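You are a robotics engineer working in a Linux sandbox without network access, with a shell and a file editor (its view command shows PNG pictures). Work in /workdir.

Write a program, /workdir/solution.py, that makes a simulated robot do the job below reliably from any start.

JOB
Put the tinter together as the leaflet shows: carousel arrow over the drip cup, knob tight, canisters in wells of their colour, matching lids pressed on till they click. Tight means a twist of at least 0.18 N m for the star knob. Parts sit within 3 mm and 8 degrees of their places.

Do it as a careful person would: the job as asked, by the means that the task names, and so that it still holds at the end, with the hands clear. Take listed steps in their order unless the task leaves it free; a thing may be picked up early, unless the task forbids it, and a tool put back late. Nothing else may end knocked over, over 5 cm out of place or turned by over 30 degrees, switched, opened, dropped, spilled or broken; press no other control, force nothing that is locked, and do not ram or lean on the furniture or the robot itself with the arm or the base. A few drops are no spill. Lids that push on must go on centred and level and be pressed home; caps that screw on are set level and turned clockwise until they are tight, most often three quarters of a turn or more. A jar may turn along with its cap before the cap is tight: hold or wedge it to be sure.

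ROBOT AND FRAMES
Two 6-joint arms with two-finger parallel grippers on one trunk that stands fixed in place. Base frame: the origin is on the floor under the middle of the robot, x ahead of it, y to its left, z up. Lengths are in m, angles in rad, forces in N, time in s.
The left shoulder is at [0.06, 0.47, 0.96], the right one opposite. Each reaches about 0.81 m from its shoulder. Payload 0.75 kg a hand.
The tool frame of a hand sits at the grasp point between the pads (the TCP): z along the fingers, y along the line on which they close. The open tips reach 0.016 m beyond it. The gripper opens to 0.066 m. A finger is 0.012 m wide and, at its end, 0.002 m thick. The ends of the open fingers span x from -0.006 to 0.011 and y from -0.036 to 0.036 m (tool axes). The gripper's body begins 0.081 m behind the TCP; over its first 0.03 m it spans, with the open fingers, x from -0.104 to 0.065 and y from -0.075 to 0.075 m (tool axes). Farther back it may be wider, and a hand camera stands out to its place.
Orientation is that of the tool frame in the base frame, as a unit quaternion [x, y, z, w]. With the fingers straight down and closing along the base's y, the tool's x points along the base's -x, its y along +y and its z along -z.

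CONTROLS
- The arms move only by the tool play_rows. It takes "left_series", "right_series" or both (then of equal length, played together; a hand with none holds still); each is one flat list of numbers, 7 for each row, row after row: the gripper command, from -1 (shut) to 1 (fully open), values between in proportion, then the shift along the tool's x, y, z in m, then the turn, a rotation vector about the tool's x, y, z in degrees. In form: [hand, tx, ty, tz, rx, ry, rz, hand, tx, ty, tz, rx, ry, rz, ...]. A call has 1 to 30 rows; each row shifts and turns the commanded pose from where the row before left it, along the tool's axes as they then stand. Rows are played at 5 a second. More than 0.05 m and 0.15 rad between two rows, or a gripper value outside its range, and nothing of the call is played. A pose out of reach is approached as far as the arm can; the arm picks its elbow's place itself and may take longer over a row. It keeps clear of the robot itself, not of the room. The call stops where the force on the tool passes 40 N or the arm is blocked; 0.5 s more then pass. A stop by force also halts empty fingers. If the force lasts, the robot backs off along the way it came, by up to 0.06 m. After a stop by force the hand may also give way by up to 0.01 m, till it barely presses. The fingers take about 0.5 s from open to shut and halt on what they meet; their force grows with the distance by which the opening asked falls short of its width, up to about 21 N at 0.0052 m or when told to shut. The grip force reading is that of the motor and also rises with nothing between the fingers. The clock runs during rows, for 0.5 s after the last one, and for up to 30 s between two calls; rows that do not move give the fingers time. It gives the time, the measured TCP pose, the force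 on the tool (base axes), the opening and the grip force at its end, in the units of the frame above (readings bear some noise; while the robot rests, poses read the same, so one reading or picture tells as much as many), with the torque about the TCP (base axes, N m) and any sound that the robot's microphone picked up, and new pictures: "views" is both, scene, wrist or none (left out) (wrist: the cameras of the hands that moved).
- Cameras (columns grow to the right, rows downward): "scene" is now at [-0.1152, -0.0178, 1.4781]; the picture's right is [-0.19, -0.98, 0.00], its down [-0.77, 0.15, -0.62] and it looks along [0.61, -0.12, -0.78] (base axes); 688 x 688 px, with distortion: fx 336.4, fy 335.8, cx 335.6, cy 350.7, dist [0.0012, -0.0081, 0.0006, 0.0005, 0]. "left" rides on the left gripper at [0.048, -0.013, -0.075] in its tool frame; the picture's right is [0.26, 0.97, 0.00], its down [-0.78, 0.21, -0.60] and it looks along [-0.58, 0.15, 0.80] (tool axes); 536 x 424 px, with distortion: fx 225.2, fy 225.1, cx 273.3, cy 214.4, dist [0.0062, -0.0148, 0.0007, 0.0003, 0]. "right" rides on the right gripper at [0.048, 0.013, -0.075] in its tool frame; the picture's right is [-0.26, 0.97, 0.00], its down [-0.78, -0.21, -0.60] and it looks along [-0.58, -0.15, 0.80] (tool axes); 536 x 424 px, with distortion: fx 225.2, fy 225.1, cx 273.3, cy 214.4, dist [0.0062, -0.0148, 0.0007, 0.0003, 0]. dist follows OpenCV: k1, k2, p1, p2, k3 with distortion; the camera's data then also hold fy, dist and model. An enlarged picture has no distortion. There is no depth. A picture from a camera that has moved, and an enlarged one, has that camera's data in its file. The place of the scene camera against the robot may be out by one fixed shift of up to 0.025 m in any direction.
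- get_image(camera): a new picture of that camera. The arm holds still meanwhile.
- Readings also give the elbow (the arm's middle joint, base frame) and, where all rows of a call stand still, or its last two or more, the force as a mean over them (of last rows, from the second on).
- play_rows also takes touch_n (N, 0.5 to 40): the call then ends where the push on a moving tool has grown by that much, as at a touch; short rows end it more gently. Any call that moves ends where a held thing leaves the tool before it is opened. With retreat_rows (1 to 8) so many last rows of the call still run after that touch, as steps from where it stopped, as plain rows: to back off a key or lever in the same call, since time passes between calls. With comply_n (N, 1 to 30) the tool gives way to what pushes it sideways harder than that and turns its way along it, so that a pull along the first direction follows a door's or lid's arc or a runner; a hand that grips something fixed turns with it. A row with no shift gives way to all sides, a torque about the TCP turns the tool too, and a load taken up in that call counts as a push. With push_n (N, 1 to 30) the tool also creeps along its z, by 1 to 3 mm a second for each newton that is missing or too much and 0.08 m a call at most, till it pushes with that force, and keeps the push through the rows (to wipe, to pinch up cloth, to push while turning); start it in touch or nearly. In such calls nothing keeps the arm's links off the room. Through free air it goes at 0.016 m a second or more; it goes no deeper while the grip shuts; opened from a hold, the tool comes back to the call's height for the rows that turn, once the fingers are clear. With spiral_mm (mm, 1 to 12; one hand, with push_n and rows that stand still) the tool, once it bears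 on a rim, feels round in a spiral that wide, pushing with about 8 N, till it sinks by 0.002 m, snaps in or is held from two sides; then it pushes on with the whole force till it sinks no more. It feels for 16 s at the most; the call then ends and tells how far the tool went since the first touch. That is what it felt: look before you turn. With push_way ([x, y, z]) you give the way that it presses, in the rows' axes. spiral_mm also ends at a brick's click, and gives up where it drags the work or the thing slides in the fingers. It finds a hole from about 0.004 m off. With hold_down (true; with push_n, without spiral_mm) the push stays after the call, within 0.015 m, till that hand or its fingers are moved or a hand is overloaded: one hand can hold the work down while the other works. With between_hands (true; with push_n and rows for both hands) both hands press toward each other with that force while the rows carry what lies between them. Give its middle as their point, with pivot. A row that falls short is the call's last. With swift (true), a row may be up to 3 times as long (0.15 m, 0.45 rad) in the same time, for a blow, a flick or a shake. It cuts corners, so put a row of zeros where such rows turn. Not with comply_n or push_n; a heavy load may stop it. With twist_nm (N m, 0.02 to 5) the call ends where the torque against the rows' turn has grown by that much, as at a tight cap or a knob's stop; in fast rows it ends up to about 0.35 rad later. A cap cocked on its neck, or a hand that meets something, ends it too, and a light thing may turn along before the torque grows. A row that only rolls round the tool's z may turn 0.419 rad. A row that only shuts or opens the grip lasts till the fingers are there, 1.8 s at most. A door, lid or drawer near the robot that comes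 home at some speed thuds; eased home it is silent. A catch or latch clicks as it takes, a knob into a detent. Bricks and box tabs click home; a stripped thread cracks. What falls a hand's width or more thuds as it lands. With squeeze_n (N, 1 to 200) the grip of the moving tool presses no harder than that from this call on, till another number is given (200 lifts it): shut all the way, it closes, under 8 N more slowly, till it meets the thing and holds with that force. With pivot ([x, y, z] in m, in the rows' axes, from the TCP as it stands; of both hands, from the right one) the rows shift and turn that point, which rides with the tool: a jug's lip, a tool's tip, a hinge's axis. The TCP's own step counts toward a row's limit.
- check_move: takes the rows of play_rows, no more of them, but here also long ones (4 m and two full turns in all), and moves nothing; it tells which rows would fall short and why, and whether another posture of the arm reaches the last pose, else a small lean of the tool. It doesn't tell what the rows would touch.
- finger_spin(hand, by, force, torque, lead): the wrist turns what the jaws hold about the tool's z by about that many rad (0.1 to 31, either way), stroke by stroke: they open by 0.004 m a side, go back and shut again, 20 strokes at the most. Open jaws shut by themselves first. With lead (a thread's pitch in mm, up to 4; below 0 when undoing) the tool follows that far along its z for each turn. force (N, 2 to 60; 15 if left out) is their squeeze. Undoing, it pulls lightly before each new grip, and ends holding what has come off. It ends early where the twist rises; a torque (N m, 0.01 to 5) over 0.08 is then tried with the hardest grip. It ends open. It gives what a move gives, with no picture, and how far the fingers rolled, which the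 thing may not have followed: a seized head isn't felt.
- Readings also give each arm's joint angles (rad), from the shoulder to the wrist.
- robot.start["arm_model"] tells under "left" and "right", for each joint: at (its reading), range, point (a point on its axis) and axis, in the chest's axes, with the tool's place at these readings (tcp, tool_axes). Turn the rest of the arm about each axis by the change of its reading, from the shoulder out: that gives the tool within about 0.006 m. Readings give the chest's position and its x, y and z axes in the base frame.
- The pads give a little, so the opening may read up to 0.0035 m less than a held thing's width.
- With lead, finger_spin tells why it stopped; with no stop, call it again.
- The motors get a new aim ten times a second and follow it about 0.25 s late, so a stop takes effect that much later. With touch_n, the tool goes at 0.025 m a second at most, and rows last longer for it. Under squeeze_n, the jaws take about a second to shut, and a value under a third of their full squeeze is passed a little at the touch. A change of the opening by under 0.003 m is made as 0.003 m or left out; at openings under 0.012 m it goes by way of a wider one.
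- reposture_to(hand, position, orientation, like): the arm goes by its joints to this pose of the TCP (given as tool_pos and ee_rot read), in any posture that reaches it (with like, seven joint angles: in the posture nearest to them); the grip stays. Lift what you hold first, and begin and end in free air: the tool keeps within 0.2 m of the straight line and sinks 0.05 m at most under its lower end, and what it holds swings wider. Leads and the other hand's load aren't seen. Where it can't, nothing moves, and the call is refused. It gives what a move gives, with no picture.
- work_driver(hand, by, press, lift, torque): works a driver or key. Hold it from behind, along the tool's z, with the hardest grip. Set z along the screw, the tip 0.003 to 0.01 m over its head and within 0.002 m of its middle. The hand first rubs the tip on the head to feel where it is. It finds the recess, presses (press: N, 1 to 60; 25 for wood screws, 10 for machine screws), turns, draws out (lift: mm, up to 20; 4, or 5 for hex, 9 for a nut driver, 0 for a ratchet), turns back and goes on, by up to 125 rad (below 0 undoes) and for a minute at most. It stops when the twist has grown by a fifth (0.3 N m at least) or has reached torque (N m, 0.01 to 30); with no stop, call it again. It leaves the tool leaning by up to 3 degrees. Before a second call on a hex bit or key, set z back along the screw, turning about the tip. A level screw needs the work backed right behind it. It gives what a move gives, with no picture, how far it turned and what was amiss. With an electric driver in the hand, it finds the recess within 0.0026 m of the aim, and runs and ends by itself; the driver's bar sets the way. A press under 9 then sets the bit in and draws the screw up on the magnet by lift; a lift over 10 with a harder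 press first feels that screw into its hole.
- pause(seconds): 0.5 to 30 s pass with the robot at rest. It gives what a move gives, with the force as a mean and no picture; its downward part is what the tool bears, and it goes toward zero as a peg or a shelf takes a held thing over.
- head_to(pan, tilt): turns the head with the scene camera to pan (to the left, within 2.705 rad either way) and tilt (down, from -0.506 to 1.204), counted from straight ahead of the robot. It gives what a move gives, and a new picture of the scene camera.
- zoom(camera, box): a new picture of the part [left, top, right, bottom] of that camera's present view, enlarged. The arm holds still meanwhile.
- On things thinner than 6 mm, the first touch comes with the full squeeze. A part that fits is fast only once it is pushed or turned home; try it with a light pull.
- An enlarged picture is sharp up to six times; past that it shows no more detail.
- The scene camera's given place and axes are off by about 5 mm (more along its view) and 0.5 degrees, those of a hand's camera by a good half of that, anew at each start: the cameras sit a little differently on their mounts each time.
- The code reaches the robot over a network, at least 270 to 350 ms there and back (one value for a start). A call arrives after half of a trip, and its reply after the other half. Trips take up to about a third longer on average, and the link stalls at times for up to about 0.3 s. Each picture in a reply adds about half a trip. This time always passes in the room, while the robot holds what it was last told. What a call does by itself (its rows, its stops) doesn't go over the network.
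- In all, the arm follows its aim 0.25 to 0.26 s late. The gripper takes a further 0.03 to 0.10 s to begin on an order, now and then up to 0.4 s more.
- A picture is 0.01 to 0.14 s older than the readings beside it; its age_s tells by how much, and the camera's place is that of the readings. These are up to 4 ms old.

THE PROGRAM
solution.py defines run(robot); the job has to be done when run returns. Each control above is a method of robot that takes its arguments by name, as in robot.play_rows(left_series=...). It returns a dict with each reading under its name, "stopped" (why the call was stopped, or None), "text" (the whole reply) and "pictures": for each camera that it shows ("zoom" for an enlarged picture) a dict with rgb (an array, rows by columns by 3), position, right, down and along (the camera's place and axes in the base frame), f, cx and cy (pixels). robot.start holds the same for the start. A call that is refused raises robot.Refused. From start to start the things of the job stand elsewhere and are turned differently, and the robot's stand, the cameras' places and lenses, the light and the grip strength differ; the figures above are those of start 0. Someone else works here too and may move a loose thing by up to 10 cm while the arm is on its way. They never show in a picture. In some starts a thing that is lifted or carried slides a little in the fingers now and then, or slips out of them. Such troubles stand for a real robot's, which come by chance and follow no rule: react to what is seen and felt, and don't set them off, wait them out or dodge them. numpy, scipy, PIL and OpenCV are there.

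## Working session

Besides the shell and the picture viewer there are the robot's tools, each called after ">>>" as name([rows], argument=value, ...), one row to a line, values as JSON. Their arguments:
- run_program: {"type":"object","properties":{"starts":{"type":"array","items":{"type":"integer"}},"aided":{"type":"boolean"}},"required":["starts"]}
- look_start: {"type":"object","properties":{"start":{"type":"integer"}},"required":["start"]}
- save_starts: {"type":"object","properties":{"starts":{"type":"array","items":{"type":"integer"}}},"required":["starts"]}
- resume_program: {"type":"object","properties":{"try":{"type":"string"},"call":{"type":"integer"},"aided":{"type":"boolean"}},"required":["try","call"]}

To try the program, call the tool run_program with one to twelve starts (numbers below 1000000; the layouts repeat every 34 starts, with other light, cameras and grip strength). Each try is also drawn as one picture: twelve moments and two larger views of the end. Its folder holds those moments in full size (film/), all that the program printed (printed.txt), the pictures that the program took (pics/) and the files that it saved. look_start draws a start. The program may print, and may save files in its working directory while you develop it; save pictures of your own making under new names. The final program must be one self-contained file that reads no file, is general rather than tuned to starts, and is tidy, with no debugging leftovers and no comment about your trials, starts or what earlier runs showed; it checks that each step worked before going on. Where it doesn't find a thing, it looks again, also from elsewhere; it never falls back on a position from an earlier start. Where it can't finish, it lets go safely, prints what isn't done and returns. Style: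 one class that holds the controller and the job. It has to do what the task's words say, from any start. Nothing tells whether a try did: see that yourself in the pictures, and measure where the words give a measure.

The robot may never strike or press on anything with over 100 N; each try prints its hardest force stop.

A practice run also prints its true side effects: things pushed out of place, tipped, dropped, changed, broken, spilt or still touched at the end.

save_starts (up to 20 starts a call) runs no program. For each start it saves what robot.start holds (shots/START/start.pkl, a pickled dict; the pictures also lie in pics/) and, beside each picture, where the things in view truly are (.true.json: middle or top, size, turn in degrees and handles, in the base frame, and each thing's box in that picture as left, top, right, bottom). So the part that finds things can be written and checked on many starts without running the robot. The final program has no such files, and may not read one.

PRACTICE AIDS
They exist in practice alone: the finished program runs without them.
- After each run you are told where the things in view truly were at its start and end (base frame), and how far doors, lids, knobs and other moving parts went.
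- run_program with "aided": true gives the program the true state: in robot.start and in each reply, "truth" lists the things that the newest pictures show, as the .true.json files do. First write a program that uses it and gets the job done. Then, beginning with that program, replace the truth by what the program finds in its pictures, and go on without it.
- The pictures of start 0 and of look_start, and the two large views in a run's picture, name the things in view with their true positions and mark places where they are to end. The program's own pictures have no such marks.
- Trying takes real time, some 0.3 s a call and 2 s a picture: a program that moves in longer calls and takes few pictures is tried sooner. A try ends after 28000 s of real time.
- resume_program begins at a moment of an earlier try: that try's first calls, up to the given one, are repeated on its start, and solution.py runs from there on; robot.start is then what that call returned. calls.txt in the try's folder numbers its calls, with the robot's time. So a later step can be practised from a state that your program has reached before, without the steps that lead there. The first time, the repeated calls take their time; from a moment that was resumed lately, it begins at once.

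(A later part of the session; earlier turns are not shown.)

```bash
cd /workdir && cat dev/t_314.py; cat /tmp/t.py; cat dev/dry_ring.py; cat dev/dry.py; cat dev/harness.py
```

```text
import sys
_q=__name__; __name__='x'; exec(open('/workdir/dev/dry_wide.py').read()); __name__=_q
R='/workdir/runs/046_start314/pics/'
def state():
    j=fresh(314%34)
    for s in STEPS[:6]: j.work_through(s)
    j.work_through([s for s in STEPS[6] if 'blue' not in s[0]])
    for a in j.arms: j.park(a)
    j.things=[t for t in j.things if t.name!='blue lid']
    view=view_of(load(R+'960_right')); cam=view.given
    sp={i:FIXED for i,t in enumerate(j.things) if t.kind not in('leaflet','trunk')}
    doubt=spread(15,15,10,3,3,3); e=visible_edges(view,cam,j.things,sp)
    cam=nudged(cam,-rough_step(view,cam,e,cam[:3,3],doubt)); cam,_=fit([view],cam,doubt,j.things,sp,(9,7,4,2,2))
    balance(view,cam); j.last_seen['blue lid']=np.zeros(3); j.seek(view,cam,['blue lid'])
    save([overlay(view,cam,j.things,2)],'/tmp/m.png',1)
    c=clone(j); c.robot=None; dump(vars(c),'/tmp/s314.pkl')
if __name__=='__main__':
    state(); st=undump('/tmp/s314.pkl')
    for t in st['things']:
        if t.kind in('base','rack','leaflet') or t.name=='blue lid': print(t.name,t.pose[:3,3],t.pose[:3,0],t.pose[2,2],t.score)
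_z=__name__; __name__='x'; exec(open('/workdir/dev/t_314.py').read())
j=fresh(8); R0=j.robot; vars(j).update(undump('/tmp/s314.pkl')); j.robot=R0; j.verbose=True
for t in j.things: settle(t,t.pose)
lid=j.named('blue lid')[0]
for a,p,w in j.takes([lid]): print(a.name,len(w),w[np.argsort(w[:,0])[:5],:3]/[1,DEG,DEG])
arm=j.arms[1]; best=[]
for lean,heading in product(ANY_LEAN,HEADINGS):
    tool=lid.pose@grasp_on(lid,lean,heading)
    slant=np.arccos(-tool[2,2])
    if slant>80*DEG: continue
    for q in readings_for(arm,tool):
        g=gaps_to(j.things,hand_points(arm,q,lid.handling.opening))
        best.append((g.min()*1e3,(j.things+[Record(name='table')])[g.argmin()].name,round(slant/DEG),round(np.arctan2(-tool[1,2],-tool[0,2])/DEG),round(lean/DEG),round(heading/DEG),round(awkwardness(arm.link,q),1)))
for b in sorted(best,reverse=True)[:25]: print(b)
print(j.plan_shove(lid))
"""As dry_wide, with the part landing close round the carousel on the side it came from."""
_src_w=open('/workdir/dev/dry_wide.py').read()
_src_w=_src_w.replace("mid=np.r_[part.pose[:2,3]+rng.normal(0,.08,2),TABLE_Z]","c=j.named('base')[0].pose[:2,3]; d=part.pose[:2,3]-c; a=np.arctan2(d[1],d[0])+rng.uniform(-1.2,1.2); mid=np.r_[c+rng.uniform(.1,.2)*np.array([np.cos(a),np.sin(a)]),TABLE_Z]")
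exec(_src_w)
"""Kinematic dry run of the planner on stored maps."""
exec(open('/workdir/dev/harness.py').read())
import sys
class Dry(Assembler):
    cfg={}; verbose=False
    def say(s,*a):
        if s.verbose or a[0]=='MISHAP': print('   ',*map(fmt,a))
        if a[0]=='  travel': s.trav.append(a[1:])
        if len(a)>7 and isinstance(a[5],str) and a[5]=='cost': s.mv.append((a[0],max(a[6],a[7]),a[-1] if isinstance(a[-1],str) else 'way'))
    def checkpoint(s,k): pass
    def prepare(s):
        if not s.named('trunk'): s.things.append(body('trunk',np.eye(4)))
        for arm in s.arms: s.park(arm)
    def survey(s):
        for arm in s.arms: s.park(arm)
    def scout(s,n): pass
    def look(s,arm,unsure=None): pass
    def glide(s,arm,*goals,**o): s.go(arm,goals[-1])
    def swing(s,arm,q): arm.joints=q; arm.parked=False; s.follow(arm); s.swings+=1
    def set_jaws(s,arm,width,**o): arm.width=width or 0.03
    def go(s,arm,tool):
        q=nearest(readings_for(arm,tool),arm.joints); s.swing(arm,q); s.swings-=1
    def take(s,arm,part,way):
        tool=part.pose@grasp_on(part,*way[1:3]); s.park(s.other(arm))
        s.travel(arm,nearest(readings_for(arm,shifted(tool,LIFT*UP)),way[3:])); s.go(arm,tool)
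        arm.width=part.handling.width; arm.held,arm.grip=part,inverse(arm.tool)@part.pose
        home=part.seat or seat_at(part.pose,RACK_DEPTH*(part.kind=='plunger' and stands(part.pose)))
        out=s.way_out(part); arm.home,part.seat=(home,0,way[3:]),None
        s.go(arm,shifted(tool,max(LIFT,home.depth+HOVER)*UP+out))
    def put(s,arm,seat,turn,like):
        part=arm.held; frame=pose_of(seat)@upright([0,0,0],turn); tool=frame@inverse(arm.grip)
        s.travel(arm,nearest(readings_for(arm,shifted(tool,(seat.depth+HOVER)*UP)),like)); s.go(arm,tool)
        arm.held,part.seat=None,seat if seat.host else None; settle(part,frame)
        arm.width=part.handling.opening; s.go(arm,shifted(tool,LIFT*UP))
    def tighten(s,knob):
        arm,way,angle=s.plan_strokes(knob); s.mv.append(('stroke%d'%round(angle/DEG),way[0],'final')); s.park(s.other(arm))
        s.travel(arm,nearest(readings_for(arm,shifted(knob.pose@grasp_on(knob,*way[1:3]),LIFT*UP)),way[3:]))
        knob.fast=True; knob.pose=shifted(knob.pose,-.0074*UP)
    def shove(s,part,arm,way,start,end):
        frame=[f for a,b,f in shoves(part) if np.allclose(a,start) and np.allclose(b,end)][0]
        tool=lambda p: pose(p)@grasp_on(EMPTY_HAND,*way[1:3]); s.park(s.other(arm))
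        s.travel(arm,nearest(readings_for(arm,tool(start+LIFT*UP)),way[3:])); arm.width=0; s.go(arm,tool(start)); s.go(arm,tool(end))
        if s.verbose: print('    shove',arm.name,way[:3]/[1,DEG,DEG],start,end,carry(frame,part.shape.middle))
        settle(part,nudged(frame,np.r_[0,0,0,0,0,s.rng.normal(0,.1)],carry(frame,part.shape.middle))); s.go(arm,tool(.8*end+.2*start+LIFT*UP)); s.mv.append(('PU',way[0],'shove')); s.survey()
    def press_home(s,lid): lid.fast=True
def dry(things,verbose=False,start=pickle.load(open('/workdir/shots/0/start.pkl','rb'))):
    R=type('R',(),dict(start=start,Refused=KeyError)); j=Dry(R); j.verbose=verbose; j.trav=[]; j.mv=[]; j.swings=0
    j.things=things
    if not j.named('rack'):
        P=np.array([b.pose[:2,3] for b in j.named('plunger')]); d=np.linalg.svd(P-P.mean(0))[2][0]
        j.things.append(body('rack',upright([*P.mean(0),TABLE_Z],np.arctan2(d[1],d[0])+np.pi/2)))
    t=time.time(); j.assemble()
    print('   moves',len(j.mv),'swings',j.swings,'tight travels',sum(x[0]<.03 for x in j.trav),'high',sum(max(x[1:])>.15 for x in j.trav),'%.0fs'%(time.time()-t),[(n,round(float(c),1),w) for n,c,w in j.mv if c>4 or w!='final' or 'stroke' in n])
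    return j
if __name__=='__main__':
    M=pickle.load(open('/workdir/dev/maps.pkl','rb'))
    for f in glob.glob('/workdir/runs/0[2-9]*/state_*.pkl'):
        if int(f.split('_')[-1][:-4])<12 and int(f.split('/')[-2][:3])>=23:
            step,st,_=undump(f); M[f.split('/')[-2]]=[(b.name,b.pose) for b in st['things']]
    L={int(k.split('start')[-1])%34:k for k in sorted(M)}
    for l in sorted(L):
        if len(sys.argv)<2 or str(l) in sys.argv[1:]:
            print(l,L[l]); dry([body(*b) for b in M[L[l]]],'-v' in sys.argv)
exec(open('/workdir/tools/lib.py').read())
import io, traceback, copyreg
class _P(pickle.Pickler):
    def persistent_id(self,o):
        for n,s in SHAPES.items():
            if o is s: return n
        return None
class _U(pickle.Unpickler):
    def persistent_load(self,p): return SHAPES[p]
def dump(o,path):
    with open(path,'wb') as f: _P(f).dump(o)
def undump(path):
    with open(path,'rb') as f: return _U(f).load()
class Proxy:
    def __init__(s,r): s.r=r; s.start=r.start; s.Refused=r.Refused; s.n=0; s.last=r.start; s.log=[]
    def __getattr__(s,k):
        f=getattr(s.r,k)
        def g(**a):
            s.n+=1
            try: r=f(**a)
            except s.Refused as e:
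                with open('trace.txt','a') as o: print('   REFUSED',k,{x:np.round(y,3).tolist() if isinstance(y,list) else y for x,y in a.items()},file=o)
                raise
            if 'time_s' in r: s.last=r
            s.log.append((s.n,k,a,{x:y for x,y in r.items() if x!='pictures'})); return r
        return g
def fmt(x):
    if isinstance(x,np.ndarray): return '['+' '.join('%.1f'%v if abs(v)>=1 or True else '%.2f'%v for v in x.ravel())+']'
    if isinstance(x,(float,np.floating)): return '%.2f'%x
    return str(x)
class Enough(BaseException): pass
class Dev(Assembler):
    nlook=0; traces=None; pictures=True
    def say(s,*a):
        with open('trace.txt','a') as f: print('%d t%.0f'%(s.robot.n,s.robot.last['time_s']),*map(fmt,a),file=f)
        if a[0] in ('STOP',): print('%d t%.0f'%(s.robot.n,s.robot.last['time_s']),*[fmt(x)[:90] for x in a],flush=True)
    def take(s,arm,part,way):
        stood=stands(part.pose); s.pending=None; Assembler.take(s,arm,part,way)
        slips=s.cfg.get('slips',{}).get(part.kind)
        if slips and stood: s.pending=slips.pop(0)
        if not stood or len(s.undone())>s.cfg.get('dropfrom',20): return
        drops=s.cfg.get('drop',{}); k=part.name if part.name in drops else part.kind
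        if drops.get(k):
            tilt=drops[k].pop(0)
            if tilt is not None:
                if tilt: s.glide(arm,nudged(arm.tool,np.r_[0,0,0,tilt*DEG*arm.tool[:3,1]]))
                s.say('DROPPING',part.name); wide=min((arm.width+.008)/.033-1,1)
                s.robot.play_rows(**{arm.name+'_series':[wide,0,0,0,0,0,0]*3})
                s.moved(arm,s.robot.play_rows(**{arm.name+'_series':[-1,0,0,0,0,0,0]}))
                s.look(arm)
    pending=None
    def swing(s,arm,q):
        if not arm.held or s.pending is None: return Assembler.swing(s,arm,q)
        if s.pending>1: s.pending-=1; return Assembler.swing(s,arm,q)
        share,s.pending=s.pending,None; q1=arm.joints+share*(q-arm.joints)
        if share>.3: Assembler.swing(s,arm,arm.joints+(share-.15)*(q-arm.joints))
        path=np.linspace(arm.joints,q1,int(np.abs(q1-arm.joints).max()/.05)+2)[1:]
        rows=[r for p in path for r in s.rows_to(arm,s.aim_for(arm,p,q1-arm.joints))]; arm.jaws=wide=min((arm.width+.008)/.033-1,1)
        rows[-1][0]=wide; s.say('DROPPING',arm.held.name,arm.held.pose[:3,3]*1e3)
        s.note(s.robot.play_rows(**{arm.name+'_series':[float(v) for r in rows+[[wide,0,0,0,0,0,0]]*3 for v in r]})); s.reset_aim(arm)
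        raise RuntimeError(f'the {s.lose(arm).name} was dropped')
    def enter(s,arm,mouth,over,offset):
        drops=s.cfg.get('seatdrop',{}).get(arm.held.kind)
        if drops and mouth==arm.seat.mouths[-1] and not arm.seat.wayside:
            d=drops.pop(0)
            if d is not None:
                s.glide(arm,over(d[0]*MM,np.array([d[1],0,0])*MM),pace=8*MM,free=False)
                s.say('DROPPING at seat',arm.held.name,d); wide=min((arm.width+.008)/.033-1,1)
                s.robot.play_rows(**{arm.name+'_series':[wide,0,0,0,0,0,0]*3}); arm.jaws=wide
                s.note(s.robot.pause(seconds=.5))
                raise RuntimeError(f'the {s.lose(arm).name} was dropped')
        return Assembler.enter(s,arm,mouth,over,offset)
    def look(s,arm,unsure=None):
        with open('looks.pkl','ab') as f: _P(f).dump((s.robot.n+1,arm.name,unsure,s.things,s.arms))
        return Assembler.look(s,arm,unsure)
    def heard(s,reply): return reply.get('heard') or ''
    def truth(s,n): return [(t['centre'],t['yaw']) for t in s.robot.last.get('truth',[]) if n in t['name']]
    def trace(s,tag,arm,q,way,free,goal):
        s.traces=(s.traces or [])+[(s.robot.n,arm.name,q,arm.joints,way,free,arm.bias,arm.held and arm.held.kind,step_between(goal,arm.tool))]
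    def shown(s,tag,view,cam):
        save([overlay(view,cam,s.things,1)],'%s_%d.jpg'%(tag,s.robot.n),1)
    def looked(s,arm,views,before,cam,slid):
        low=[(t.name,int(t.seen),round(float(t.support),2)) for t in s.things if t.seen>=20 and t.support<.45 and t.kind!='leaflet' and t is not arm.held]
        h=arm.held
        s.say('    look',step_between(before,cam)*1e3,*(('held',int(h.seen),h.support,slid*1e3) if h else ()),low or '')
        if s.pictures: save([overlay(v,cam,s.things,2 if k==0 else 1) for k,v in enumerate(views)],'look_%d.jpg'%s.robot.n,len(views))
    def checkpoint(s,step):
        if step==0:
            step=20-len(s.undone())
            if step>=s.cfg['until']<20: raise Enough()
        st={k:v for k,v in vars(s).items() if k not in('robot','traces','prepare','troubles')}
        dump((step,st,{k:v for k,v in s.robot.start.items()}),'state_%d.pkl'%s.robot.n); s.say('== checkpoint',step)
def begin(robot):
    P=Proxy(robot); cfg=json.load(open('/workdir/dev/cfg.json'))
    cfg.update(cfg.get('starts',{}).get(os.getcwd().split('start')[-1],{}))
    if robot.start['time_s']>0:
        step,st,start=undump('/workdir/runs/%s/state_%d.pkl'%(cfg['try'],cfg['call']))
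        job=Dev.__new__(Dev); vars(job).update({'postures':[],'shunned':[],**st}); job.troubles=(RuntimeError,ValueError,robot.Refused); job.robot=P; P.n=cfg['call']; P.start=start
    else:
        job=Dev(P); step=None
    job.cfg=cfg
    for t in job.things: settle(t,t.pose)
    return job,step,cfg
def finish(job):
    job.checkpoint(99)
    pickle.dump((job.robot.log,job.traces),open('log.pkl','wb'))
def run_steps(robot):
    job,step,cfg=begin(robot)
    if step is not None: job.prepare=lambda: None
    try: job.assemble()
    except Enough: pass
    except Exception: traceback.print_exc(file=__import__('sys').stdout)
    finish(job)

def run_drops(robot):
    job,step,cfg=begin(robot)
    try:
        job.prepare()
        for part in [t for k in cfg['kinds'] for t in job.things if t.kind==k]:
            if part not in job.things or not stands(part.pose): continue
            job.cfg['drop']={part.kind:[0]}
            try:
                ways=[(w,a) for a,_,ws in job.takes([part]) for w in ws]
                if not ways: continue
                w,a=min(ways,key=lambda o:o[0][0]); job.take(a,part,w)
            except RuntimeError as e: job.say('MISHAP',e)
            try:
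                for a in job.arms: job.withdraw(a)
                job.survey(); job.checkpoint(1)
                job.say('TRUTH',[(t['name'],t['centre'],t['yaw']) for t in job.robot.last.get('truth',[]) if part.kind in t['name']])
            except RuntimeError as e: job.say('MISHAP',e)
    except Exception: traceback.print_exc(file=__import__('sys').stdout)
    finish(job)

def fling(job,part,x,y,yaws,tilt,height):
    """Takes the part and lets it fall from this tilt at this place."""
    takes=[(a,part,grasps_at(a,part,part.pose,LIFT,job.things,EITHER_LEAN)) for a in job.arms]; moves=[]
    for yaw in yaws:
        for roll in (HEADINGS[::9] if part.handling.period else [0]):
            f=upright([x,y,TABLE_Z+height],yaw*DEG)@pose(turn=about_y(tilt*DEG)@about_z(roll))@pose(-part.shape.middle)
            moves+=job.moves(takes,job.places_for(part,seat_at(f),ANY_LEAN),seat_at(f))
    m=cheapest(moves); job.say('FLING',part.name,m.cost); arm=m.arm
    job.take(arm,part,m.take); job.travel(arm,m.put[3:]); wide=min((arm.width+.012)/.033-1,1)
    job.robot.play_rows(**{arm.name+'_series':[wide,0,0,0,0,0,0]*4}); arm.jaws=wide
    job.forget(part); arm.held=None; job.moved(arm,job.robot.pause(seconds=1))
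    job.withdraw(arm); job.survey(); job.checkpoint(1)
def run_tests(robot):
    job,step,cfg=begin(robot)
    try:
        if step is None: job.prepare()
        for name,host,*where in cfg['tests']:
            try:
                if where:
                    part=min([t for t in job.named(name) if is_loose(t)],key=lambda t:np.linalg.norm(t.pose[:2,3]-where[:2]))
                    fling(job,part,*where)
                if host=='shove':
                    part=[t for t in job.named(name) if not stands(t.pose)][0]; s=job.plan_shove(part)
                    job.say('BEFORE',carry(part.pose,part.shape.middle)*1e3,part.pose[:3,2]*10,s and [np.r_[carry(f,part.shape.middle)*1e3,f[:3,2]*10].round() for a,e,f in shoves(part) if np.allclose(a,s[2]) and np.allclose(e,s[3])])
                    if s: job.shove(part,*s)
                elif host: job.work_through([(name,host)])
            except (RuntimeError,IndexError,AttributeError) as e:
                job.say('MISHAP test',e)
                for a in job.arms: job.withdraw(a)
                job.survey()
    except Exception: traceback.print_exc(file=__import__('sys').stdout)
    finish(job)
```

```bash
cd /workdir && cat /tmp/ring_lid.txt | tail -n +21; cat dev/dry_wide.py; sed -n 1,175p src/b_shapes.py; timeout 500 python /tmp/t.py
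```

```text
lid 3,8 ok   [ 0.51 -0.15] r0.15 far0.55 yaw 197 z-1 51s 0  li4w li3w
lid 3,9 FAIL [ 0.66 -0.09] r0.16 far0.71 yaw 22 z-1 7s 4 {'no hand can bring the re'} 
"""Dry runs with one part thrown some way from where it was taken. usage: kind n [layouts] | l,seed ... [-v]"""
import sys
_m=__name__; __name__='x'; exec(open('/workdir/dev/dry_fall.py').read().split('def topple')[0]); __name__=_m
import io,contextlib
def rest_of(kind,rng):
    u=rng.random()
    if kind=='stirrer': return lying(19.8,54,-8.2,rng.uniform(0,180))
    if kind=='canister': return lying(23,37,roll=rng.choice([68.5,-68.5])) if u<.85 else np.eye(4)
    if kind=='plunger': return FALLEN[kind][0]
    if kind=='lid': return FALLEN[kind][1] if u<.5 else np.eye(4)
    if kind=='knob': return FALLEN[kind][0] if u<.5 else FALLEN[kind][1] if u<.75 else np.eye(4)
    if kind=='cup': return FALLEN[kind][0] if u<.5 else FALLEN[kind][1] if u<.65 else np.eye(4)
    return np.eye(4)
def fits(b,others):
    g=gaps_to([t for t in others if t.kind!='carousel' or not t.seat],rim_points(b,b.pose))
    return g[:-1].min()>0
def throw(j,part,rng):
    others=[t for t in j.things if t is not part]
    for _ in range(200):
        yaw=rng.uniform(0,2*np.pi); mid=np.r_[part.pose[:2,3]+rng.normal(0,.08,2),TABLE_Z]
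        b=body(part.name,upright(mid,yaw)@rest_of(part.kind,rng))
        if fits(b,others) and mid[0]<.84: break
    j.things=others+[b]; return b,yaw
KINDS={'cup':0,'spacer':2,'knob':3,'canister':4,'stirrer':5,'lid':6,'plunger':7}
def cases(kind,l,seeds):
    k=KINDS[kind]; path='/tmp/cases/%s_%d.pkl'%(kind,l); os.makedirs('/tmp/cases',exist_ok=True)
    j=fresh(l); R=j.robot
    if not os.path.exists(path):
        for s in STEPS[:k]: j.work_through(s)
        states=[]
        while j.undone([STEPS[k]]):
            c=clone(j); c.robot=None; n0=len(j.mv); mk=j.make; got=[]
            def make(move): got.append(j.things.index(move.part)); mk(move)
            j.make=make; j.advance(*j.undone([STEPS[k]])[0]); del j.make
            if got: states.append((vars(c),got[0]))
        dump(states,path)
    for seed in seeds:
        rng=np.random.default_rng(100*l+seed); states=undump(path); st,i=states[rng.integers(len(states))]
        c=Dry.__new__(Dry); vars(c).update(st); c.robot=R; c.mv=[]; c.rng=rng
        for t in c.things: settle(t,t.pose)
        for a in c.arms: c.park(a)
        b,yaw=throw(c,c.things[i],rng)
        yield seed,c,b,yaw
if __name__=='__main__':
    kind=sys.argv[1]; n=int(sys.argv[2]); k=KINDS[kind]
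    ONLY=[tuple(map(int,a.split(','))) for a in sys.argv if ',' in a]
    for l in (sorted({o[0] for o in ONLY}) or [int(a) for a in sys.argv[3:] if a.isdigit()] or sorted(L)):
        for seed,c,b,yaw in cases(kind,l,[s for ll,s in ONLY if ll==l] or range(n)):
            c.verbose='-v' in sys.argv; t=time.time(); mid=carry(b.pose,b.shape.middle); rel=mid[:2]-c.named('base')[0].pose[:2,3]; z=b.pose[2,2]
            say=c.say; mis=[]
            def sy(*a):
                if a[0]!='MISHAP': return say(*a)
                mis.append(a[1])
                if len(mis)>3: raise RuntimeError('x')
            c.say=sy
            with contextlib.redirect_stdout(sys.stdout if c.verbose else io.StringIO()):
                try: c.work_through(STEPS[k]); ok='ok  '
                except RuntimeError as e: ok="FAIL"
            far=min(np.linalg.norm(mid[:2]-a.link.shoulder[:2]) for a in c.arms)
            print(kind,'%d,%d'%(l,seed),ok,mid[:2].round(2),'r%.2f far%.2f'%(np.linalg.norm(rel),far),'yaw %.0f z%.0f'%(yaw/DEG,z),'%.0fs'%(time.time()-t),len(mis),{str(x)[:24] for x in mis} or '',' '.join('%s%.0f%s'%(n.split()[-1][:2],x,w[0]) for n,x,w in c.mv if x>3.5 or w!='final'),flush=True)

# ---------------------------------------------------------------- shapes of the parts (mm)

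PAINT = {
    'table': (176, 147, 102), 'base': (108, 124, 130), 'disc': (47, 46, 46), 'black': (26, 20, 15),
    'white': (236, 228, 212), 'orange': (243, 118, 28), 'brass': (185, 140, 22), 'steel': (150, 145, 140),
    'rod': (136, 110, 66), 'wood': (190, 148, 80), 'screw': (100, 88, 82), 'bore': (10, 9, 9),
    'shaded': (155, 144, 120), 'mirror': (98, 76, 40), 'paper': (215, 210, 195),
    'red': (192, 30, 12), 'green': (28, 124, 54), 'blue': (18, 80, 168), 'yellow': (242, 188, 12)}
WELL_ANGLES = {'green': 45 * DEG, 'red': 135 * DEG, 'blue': -45 * DEG, 'yellow': -135 * DEG}
TURN_PERIOD = {'canister': 360 * DEG, 'stirrer': 180 * DEG, 'knob': 60 * DEG}
WELL_RADIUS, BARREL_OFFSET, RING_OFFSET = 60.0, 36.0, -90.0


def lathe(*profile, at=(0, 0), gap=(0, 0)):
    """A turned solid. Each (radius, height, paint, shade) also colours the face up to the next one;
    gap is the direction and half width of a sector that is left out."""
    return 'lathe', profile, at, gap


def prism(corners, bottom, top, paint, shade=0.7):
    """A convex upright prism, corners anticlockwise; shade is that of its sides."""
    return 'prism', np.array(corners, float), (bottom, top), (paint, shade)


def block(corners, paint):
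    """The convex solid round these corners."""
    return 'block', np.array(corners, float), None, paint


def oblong(x0, x1, y0, y1, angle=0.0):
    return np.array([(x0, y0), (x1, y0), (x1, y1), (x0, y1)]) @ rotation(UP * angle)[:2, :2].T


def shape(*solids):
    """Tables of faces and edges, in metres, for ray casting and edge matching."""
    faces, colours, circles, prisms, lines = [], [], [], [], []
    for kind, corners, where, more in solids:
        if kind == 'lathe':
            sector = [np.cos(more[0]), np.sin(more[0]), np.cos(more[1]) if more[1] else 2.0]
            circles += [[*np.array([*where, r, z]) * MM, *sector] for r, z, *_ in corners if r]
            for (r0, z0, paint, shade), (r1, z1, *_) in zip(corners, corners[1:]):
                faces.append([*np.array([*where, r0, z0, r1, z1]) * MM, *sector])
                colours.append(np.array(PAINT[paint]) * shade)
            continue
        if kind == 'block':
            hull = ConvexHull(corners * MM)
            prisms.append((hull.equations[:, :3], -hull.equations[:, 3], np.tile(PAINT[more], (hull.nsimplex, 1))))
            pairs = {pair for triangle in hull.simplices for pair in combinations(sorted(triangle), 2)}
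            lines += [corners[list(pair)] * MM for pair in pairs]
            continue
        low, high = (np.c_[corners, np.full(len(corners), z)] * MM for z in where)
        normals = np.cross(np.roll(low, -1, 0) - low, UP)
        normals = np.vstack([normals / np.linalg.norm(normals, axis=1)[:, None], UP, -UP])
        offsets = np.sum(normals * np.vstack([low, high[0], low[0]]), 1)
        prisms.append((normals, offsets, np.outer([more[1]] * len(low) + [1, more[1]], PAINT[more[0]])))
        lines += list(zip(high, np.roll(high, -1, 0)))
        if where[1] - where[0] > 1:
            lines += list(zip(low, np.roll(low, -1, 0))) + list(zip(low, high))
    circles, lines = np.array(circles).reshape(-1, 7), np.array(lines).reshape(-1, 2, 3)
    rims = np.vstack([circles[:, [0, 1, 3]] + np.outer(circles[:, 2], way) for way in ((1, 1, 0), (-1, -1, 0))])
    extent = np.vstack([rims, lines.reshape(-1, 3)])
    low, high = extent.min(0), extent.max(0)
    return Record(faces=np.array(faces).reshape(-1, 9), colours=np.array(colours).reshape(-1, 3), circles=circles,
                  prisms=prisms, lines=lines, middle=(low + high) / 2, half=(high - low) / 2,
                  reach=np.linalg.norm(high - low) / 2)


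def carousel_solids():
    yield lathe((0, 0, 'disc', .6), (114, 0, 'disc', .55), (114, 6, 'disc', 1), (18, 6, 'disc', .55),
                (18, 34, 'disc', 1.1), (8.4, 34, 'bore', 1), (8.4, 0))
    yield prism([(-82, 13.3), (-108, 0), (-82, -13.3)], 6, 6.2, 'white')
    for paint, angle in WELL_ANGLES.items():
        at = WELL_RADIUS * np.array([np.cos(angle), np.sin(angle)])
        yield lathe((27, 6, paint, .7), (27, 17, paint, 1), (23.3, 17, paint, .7), (23.3, 6),
                    at=at, gap=(angle, 42 * DEG))
        yield lathe((23.3, 6.4, paint, .85), (0, 6.4), at=at)
        for y0, y1 in ((11, 13.8), (-13.8, -11)):
            yield prism(oblong(90, 103, y0, y1, angle), 6, 17, paint, 0.85)


def base_solids():
    yield prism(oblong(-124.7, 69.8, -64.8, 64.8), 0, 6, 'base', 0.8)
    yield lathe((32, 6, 'base', 1.1), (22.6, 22, 'base', .85), (22.6, 64, 'base', .6), (45, 64, 'base', .9),
                (45, 70, 'base', 1), (8, 70, 'bore', 2), (8, 105.8, 'bore', 2), (6, 108, 'bore', 2),
                (3.8, 108, 'bore', 2), (3.8, 125, 'shaded', 1), (0, 125))
    yield lathe((26.7, 6, 'base', .65), (26.7, 12.7, 'base', 1.12), (23.2, 12.7, 'base', .65), (23.2, 8, 'base', 1),
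                (0, 8), at=(RING_OFFSET, 0))
    yield lathe((3.5, 70, 'steel', .55), (3.5, 76.6, 'steel', 1.3), (0, 76.6), at=(-33, 0))
    for at in oblong(-113, 59, -53, 53):
        yield lathe((3.6, 6.3, 'screw', 1), (0, 6.3), at=at)


def canister_solids(paint, foot, barrel):
    yield lathe((0, 0, foot, .85), (23, 0, foot, 1), (23, 25.6, paint, .8), (23, 57.4, 'white', .88),
                (23, 73.8, 'white', 1), (20.4, 73.8, 'shaded', .65), (20.4, 4, 'shaded', .17), (0, 4))
    yield lathe((0, 0, barrel, 1), (9.8, 0, barrel, 1), (9.8, 58, 'steel', 1), (6.9, 58, 'bore', 1),
                (6.9, 3, 'bore', 1), (0, 3), at=(BARREL_OFFSET, 0))


FINGER = np.array([(-1, 0, 16.8), (8.9, 0, 16.8), (8.9, 2, 16.8), (-1, 2, 16.8), (20.2, 25.7, -39), (19, 5.4, -36),
                   (-26.2, 7, -54), (-26.2, 28, -54)])
KNUCKLE = np.array([(19, 5, -36), (20.2, 26, -39), (28, 27, -46), (28, 5, -46), (28, 29, -68), (28, 4, -68),
                    (-26.2, 6.5, -54), (-26.2, 4, -68), (-26.2, 29, -68)])
LID = [(6.1, 3, .6), (9.1, 0, 1), (18.5, 0, .6), (19.8, 2.5, .6), (19.8, 6, .65), (24, 6, .7), (24, 16, 1),
       (6.1, 16, .4), (6.1, 3, .4)]
STAR = [(16.3 * np.cos(a * DEG), 16.3 * np.sin(a * DEG)) for k in range(0, 360, 60) for a in (k - 7, k + 7)]
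LEAFLET = [(x, y, z) for y in (-210, 210) for x, z in ((0, 0), (151, 264), (156, 261), (5, 0))]
SHAPES = {
    'base': shape(*base_solids()),
    'carousel': shape(*carousel_solids()),
    'cup': shape(lathe((0, 0, 'white', 1), (22.8, 0, 'white', .85), (22.8, 32, 'white', 1), (20.4, 32, 'white', .55),
                       (20.4, 4.5, 'white', .35), (0, 4.5))),
    'spacer': shape(lathe((8.3, 0, 'brass', .5), (15, 0, 'brass', .6), (15, 9, 'brass', 1), (8.3, 9, 'brass', .25),
                          (8.3, 0.2, 'table', .25), (0, 0.2))),
    'knob': shape(lathe((0, 0, 'black', 1), (12.4, 0, 'black', 1), (12.4, 16)), prism(STAR, 16, 27.4, 'black', 1)),
    'stirrer': shape(lathe((0, 0, 'black', 1), (19.4, 0, 'black', 1), (19.4, 4.4, 'black', 1), (5, 4.4, 'black', 1),
                           (5, 105, 'black', 1), (2.5, 108, 'black', 1), (0, 108)),
                     prism(oblong(-16.6, 16.6, -1.5, 1.5), 4.4, 44, 'black', 1)),
    'plunger': shape(lathe((0, 0, 'rod', 1), (6.4, 0, 'rod', 1), (6.4, 88.5, 'orange', .7), (9.4, 88.5, 'orange', .9),
                           (9.4, 104.2, 'orange', 1), (7.7, 106, 'orange', 1), (0, 106))),
    'finger': shape(block(FINGER, 'black')),
    'other finger': shape(block(FINGER * [1, -1, 1], 'black')),
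    'leaflet': shape(block(LEAFLET, 'paper')),
    'trunk': shape(prism(oblong(-200, 176, -600, 600), 770, 835, 'disc')),
    'rack': shape(prism(oblong(-18, 18, -102.4, 102.4), 0, 30, 'wood', 0.7))}
for _paint in WELL_ANGLES:
    SHAPES[_paint + ' canister'] = shape(*canister_solids(_paint, 'shaded', 'mirror'))
    SHAPES[f'fallen {_paint} canister'] = shape(*canister_solids(_paint, 'white', 'screw'))
    SHAPES[_paint + ' lid'] = shape(lathe(*((r, z, _paint, shade) for r, z, shade in LID)))
    SHAPES[f'fallen {_paint} lid'] = shape(lathe(*((r, z, _paint, 0.8) for r, z, _ in LID)))


def handling(height, width, mouths, period=None, weight=0.2, blinding=False, room=16):
    """How a kind of part is taken (mm, N): the height and width at which it is gripped, the heights over its seat at
    which it has to enter something, the turn after which it looks the same to the fingers (None if it is round),
    whether it fills the hand camera's view, and how much wider than it the fingers open."""
    return Record(height=height * MM, width=width * MM, opening=(width + room) * MM, mouths=np.array(mouths) * MM,
                  period=period, weight=weight, blinding=blinding)


HANDLING = {
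    'cup': handling(22, 45.6, [4.7]),
    'carousel': handling(26, 36, [55, 36, 6.6], 360 * DEG, weight=3.7, blinding=True),
    'spacer': handling(9, 30, [21, 4]),
    'knob': handling(22, 31.6, [4.6]),
    'canister': handling(69, 46, [10.6], 360 * DEG, weight=0.7),
    'stirrer': handling(97, 10, [70]),
    'lid': handling(11, 48, [41, 2.6]),
    'plunger': handling(97, 18.8, [55])}
SPARE_GRIPS = {'stirrer': [55 * MM], 'canister': [40 * MM, 14 * MM]}
EMPTY_HAND = Record(handling=handling(9.5, 0, [], room=0))


def body(name, frame):
    """A thing on the map; its own token makes it equal to itself alone."""
    thing = Record(token=object(), name=name, kind=name.split()[-1], seat=None, fast=False, seen=0, support=0.0,
                   score=0.0, missed=False, excused=False)
    settle(thing, frame)
    return thing


def settle(thing, frame):
    """Gives a thing its pose, with the looks that go with it and its usual grip."""
    thing.pose, thing.handling = frame, HANDLING.get(thing.kind)
    thing.shape = SHAPES.get(thing.name if stands(frame) else 'fallen ' + thing.name, SHAPES[thing.name])


def lying(foot, middle, slope=0.0, roll=0.0):
    """A part on its side: its foot's height and the way to its middle (mm), its axis' slope and its roll about that."""
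    return pose(np.array([-middle, 0, foot]) * MM, about_y((90 - slope) * DEG) @ about_z(roll * DEG))


def flipped(height):
    return pose(height * MM * UP, about_y(np.pi))
left 0 []
right 0 []
(np.float64(1.7168887209084716), 'carousel', 50, -95, 130, 180, np.float64(1.8))
(np.float64(1.7168887209084716), 'carousel', 50, -95, 130, 180, np.float64(1.8))
(np.float64(1.5414626566693235), 'carousel', 40, -95, -140, 0, np.float64(1.0))
(np.float64(1.541462656669268), 'carousel', 40, -95, -140, 0, np.float64(1.0))
(np.float64(1.390055818861785), 'rack', 50, -85, 130, 170, inf)
(np.float64(1.390055818861674), 'rack', 50, -85, 130, 170, inf)
(np.float64(1.1557853718930886), 'plunger', 40, -85, -140, 350, inf)
(np.float64(1.1557853718930886), 'plunger', 40, -85, -140, 350, inf)
(np.float64(-1.1164656052693873), 'carousel', 40, -95, 140, 180, np.float64(1.0))
(np.float64(-1.1164656052694704), 'carousel', 40, -95, 140, 180, np.float64(1.0))
(np.float64(-2.6250821285828536), 'plunger', 30, -85, -150, 350, inf)
(np.float64(-2.6250821285828536), 'plunger', 30, -85, -150, 350, inf)
(np.float64(-3.319403541556645), 'carousel', 30, -95, -150, 0, np.float64(1.1))
(np.float64(-3.319403541556673), 'carousel', 30, -95, -150, 0, np.float64(1.1))
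(np.float64(-3.4229140647100635), 'plunger', 40, -85, 140, 170, inf)
(np.float64(-3.4229140647100635), 'plunger', 40, -85, 140, 170, inf)
(np.float64(-3.4695234136406166), 'plunger', 30, -85, 150, 170, inf)
(np.float64(-3.4695234136406214), 'plunger', 30, -85, 150, 170, inf)
(np.float64(-4.691615610157671), 'carousel', 50, -105, 130, 190, np.float64(0.3))
(np.float64(-4.691615610157685), 'carousel', 50, -105, 130, 190, np.float64(0.3))
(np.float64(-5.32754963085047), 'table', 60, -105, 120, 190, np.float64(0.6))
(np.float64(-5.327549630850581), 'table', 60, -85, 120, 170, inf)
(np.float64(-5.327549630850581), 'table', 60, -85, 120, 170, inf)
(np.float64(-5.327549630850581), 'table', 60, -105, 120, 190, np.float64(0.6))
(np.float64(-5.327549630850692), 'table', 60, -95, 120, 180, inf)
(namespace(name='right', link=namespace(shoulder=array([ 0.0602, -0.4701,  0.9599]), sense=np.float64(1.0), upper=np.float64(0.30586080167291785), crook=np.float64(0.19593463862813137), fore=np.float64(0.2999848829524582), hand=np.float64(0.19964753942886446), limits=array([[-3.0543,  3.0543],
       [-1.8151,  1.2217],
       [ 0.0349,  3.1067],
       [-3.0543,  3.0543],
       [-1.8326,  2.1991],
       [-3.0543,  3.0543]])), rest=array([[ 0.4545,  0.766 ,  0.4545,  0.34  ],
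       [ 0.5417, -0.6428,  0.5417, -0.48  ],
       [ 0.7071,  0.    , -0.7071,  1.08  ],
       [ 0.    ,  0.    ,  0.    ,  1.    ]]), parked=True, given_mount=array([[-0.2556, -0.7774, -0.5748,  0.0487],
       [ 0.9668, -0.2043, -0.1536,  0.0127],
       [ 0.002 , -0.5949,  0.8038, -0.0731],
       [ 0.    ,  0.    ,  0.    ,  1.    ]]), mount=array([[-0.2556, -0.7774, -0.5748,  0.0487],
       [ 0.9668, -0.2043, -0.1536,  0.0127],
       [ 0.002 , -0.5949,  0.8038, -0.0731],
       [ 0.    ,  0.    ,  0.    ,  1.    ]]), error=array([0., 0., 0., 0., 0., 0., 0., 0., 0., 0., 0., 0., 0., 0., 0., 0., 0., 0.]), doubt=array([[0.0016, 0.    , 0.    , 0.    , 0.    , 0.    , 0.    , 0.    , 0.    , 0.    , 0.    , 0.    , 0.    , 0.    , 0.    , 0.    , 0.    , 0.    ],
       [0.    , 0.0016, 0.    , 0.    , 0.    , 0.    , 0.    , 0.    , 0.    , 0.    , 0.    , 0.    , 0.    , 0.    , 0.    , 0.    , 0.    , 0.    ],
       [0.    , 0.    , 0.0016, 0.    , 0.    , 0.    , 0.    , 0.    , 0.    , 0.    , 0.    , 0.    , 0.    , 0.    , 0.    , 0.    , 0.    , 0.    ],
       [0.    , 0.    , 0.    , 0.0016, 0.    , 0.    , 0.    , 0.    , 0.    , 0.    , 0.    , 0.    , 0.    , 0.    , 0.    , 0.    , 0.    , 0.    ],
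       [0.    , 0.    , 0.    , 0.    , 0.0016, 0.    , 0.    , 0.    , 0.    , 0.    , 0.    , 0.    , 0.    , 0.    , 0.    , 0.    , 0.    , 0.    ],
       [0.    , 0.    , 0.    , 0.    , 0.    , 0.0016, 0.    , 0.    , 0.    , 0.    , 0.    , 0.    , 0.    , 0.    , 0.    , 0.    , 0.    , 0.    ],
       [0.    , 0.    , 0.    , 0.    , 0.    , 0.    , 0.0002, 0.    , 0.    , 0.    , 0.    , 0.    , 0.    , 0.    , 0.    , 0.    , 0.    , 0.    ],
       [0.    , 0.    , 0.    , 0.    , 0.    , 0.    , 0.    , 0.0002, 0.    , 0.    , 0.    , 0.    , 0.    , 0.    , 0.    , 0.    , 0.    , 0.    ],
       [0.    , 0.    , 0.    , 0.    , 0.    , 0.    , 0.    , 0.    , 0.    , 0.    , 0.    , 0.    , 0.    , 0.    , 0.    , 0.    , 0.    , 0.    ],
       [0.    , 0.    , 0.    , 0.    , 0.    , 0.    , 0.    , 0.    , 0.    , 0.0001, 0.    , 0.    , 0.    , 0.    , 0.    , 0.    , 0.    , 0.    ],
       [0.    , 0.    , 0.    , 0.    , 0.    , 0.    , 0.    , 0.    , 0.    , 0.    , 0.0001, 0.    , 0.    , 0.    , 0.    , 0.    , 0.    , 0.    ],
       [0.    , 0.    , 0.    , 0.    , 0.    , 0.    , 0.    , 0.    , 0.    , 0.    , 0.    , 0.0001, 0.    , 0.    , 0.    , 0.    , 0.    , 0.    ],
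       [0.    , 0.    , 0.    , 0.    , 0.    , 0.    , 0.    , 0.    , 0.    , 0.    , 0.    , 0.    , 0.    , 0.    , 0.    , 0.    , 0.    , 0.    ],
       [0.    , 0.    , 0.    , 0.    , 0.    , 0.    , 0.    , 0.    , 0.    , 0.    , 0.    , 0.    , 0.    , 0.    , 0.    , 0.    , 0.    , 0.    ],
       [0.    , 0.    , 0.    , 0.    , 0.    , 0.    , 0.    , 0.    , 0.    , 0.    , 0.    , 0.    , 0.    , 0.    , 0.    , 0.    , 0.    , 0.    ],
       [0.    , 0.    , 0.    , 0.    , 0.    , 0.    , 0.    , 0.    , 0.    , 0.    , 0.    , 0.    , 0.    , 0.    , 0.    , 0.0001, 0.    , 0.    ],
       [0.    , 0.    , 0.    , 0.    , 0.    , 0.    , 0.    , 0.    , 0.    , 0.    , 0.    , 0.    , 0.    , 0.    , 0.    , 0.    , 0.0001, 0.    ],
       [0.    , 0.    , 0.    , 0.    , 0.    , 0.    , 0.    , 0.    , 0.    , 0.    , 0.    , 0.    , 0.    , 0.    , 0.    , 0.    , 0.    , 0.0001]]), bias=array([0., 0., 0., 0., 0., 0.]), aim=array([[-1.    ,  0.0019,  0.0032,  0.238 ],
       [ 0.0019,  1.    , -0.0017, -0.7819],
       [-0.0032, -0.0017, -1.    ,  1.1134],
       [ 0.    ,  0.    ,  0.    ,  1.    ]]), jaws=1.0, held=None, grip=array([[ 0.1504,  0.8529,  0.5   , -0.0015],
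       [ 0.9848, -0.1736, -0.    ,  0.    ],
       [ 0.0868,  0.4924, -0.866 ,  0.0195],
       [ 0.    ,  0.    ,  0.    ,  1.    ]]), joints=array([-0.5582, -0.4438,  2.1323,  0.7923,  1.3887,  1.5859]), width=0.064, tool=array([[ 0.4545,  0.766 ,  0.4545,  0.34  ],
       [ 0.5417, -0.6428,  0.5417, -0.48  ],
       [ 0.7071,  0.    , -0.7071,  1.08  ],
       [ 0.    ,  0.    ,  0.    ,  1.    ]]), home=(namespace(wayside=True, host=None, local=array([[ 0.772 ,  0.6356,  0.    ,  0.5161],
       [-0.6356,  0.772 ,  0.    , -0.535 ],
       [ 0.    ,  0.    ,  1.    ,  0.74  ],
       [ 0.    ,  0.    ,  0.    ,  1.    ]]), mouths=[], depth=0.0), 0, array([-0.3473,  0.6065,  1.9023,  0.9466,  0.5656,  1.2863]))), array([12.1872, -0.9599,  4.3633,  0.1972,  1.1349,  0.9967,  1.2159,  0.8427, -1.819 ]), array([ 0.6586, -0.2029,  0.74  ]), array([ 0.6086, -0.2029,  0.74  ]))
```

View /workdir/runs/046_start314/pics/960_right.png

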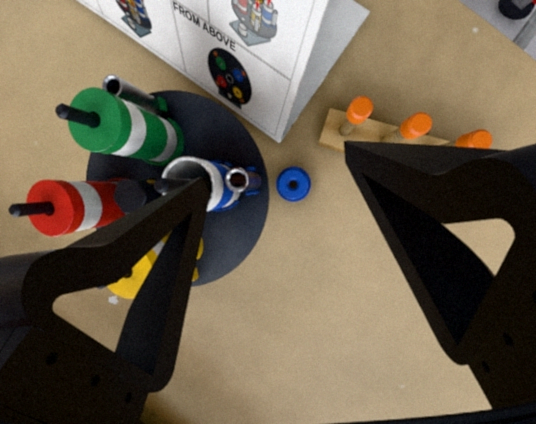

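```bash
cd /workdir && pkill -f dry_ring; for f in runs/0[2-4]*/printed.txt; do n=$(grep -c "slipped out" $f); if [ $n -gt 0 ]; then d=$(dirname $f); echo "$d: $(grep 'slipped out' $f | sed 's/.*the \(.*\) slipped.*/\1/' | tr '\n' ',') END: $(tail -1 $f | cut -c1-70)"; fi; done; ls -d runs/0[2-4]* | wc -l; nproc
```

```text
runs/033_start119: green canister,blue canister, END: Not done: green canister on the carousel, stirrer on the green caniste
runs/033_start120: green canister,blue canister,stirrer,stirrer, END: Not done: green canister on the carousel, stirrer on the green caniste
runs/035_start210: stirrer,stirrer,stirrer,stirrer,green lid, END: Not done: green lid on the green canister, plunger on the green canist
runs/036_start224: cup, END: Trouble: the cup is not where it was.
runs/038_start232: green canister,blue canister, END: Not done: stirrer on the blue canister, green lid on the green caniste
runs/038_start233: green canister, END: Not done: green canister on the carousel, stirrer on the green caniste
runs/040_start6: yellow lid, END: Trouble: the yellow canister is not to be seen.
runs/041_start2: blue lid,blue canister,blue canister, END: Not done: blue canister on the carousel, stirrer on the green canister
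runs/042_start10: yellow canister, END: Not done: stirrer on the red canister, green lid on the green canister
runs/042_start11: blue canister, END: Not done: yellow canister on the carousel, stirrer on the green canist
runs/043_start238: carousel,spacer, END: The tinter is assembled.
runs/043_start240: stirrer, END: The tinter is assembled.
runs/044_start261: blue lid, END: The tinter is assembled.
runs/046_start312: spacer,spacer,green canister, END: The tinter is assembled.
runs/046_start314: blue lid, END: Not done: blue lid on the blue canister, plunger on the green canister
87
2
```

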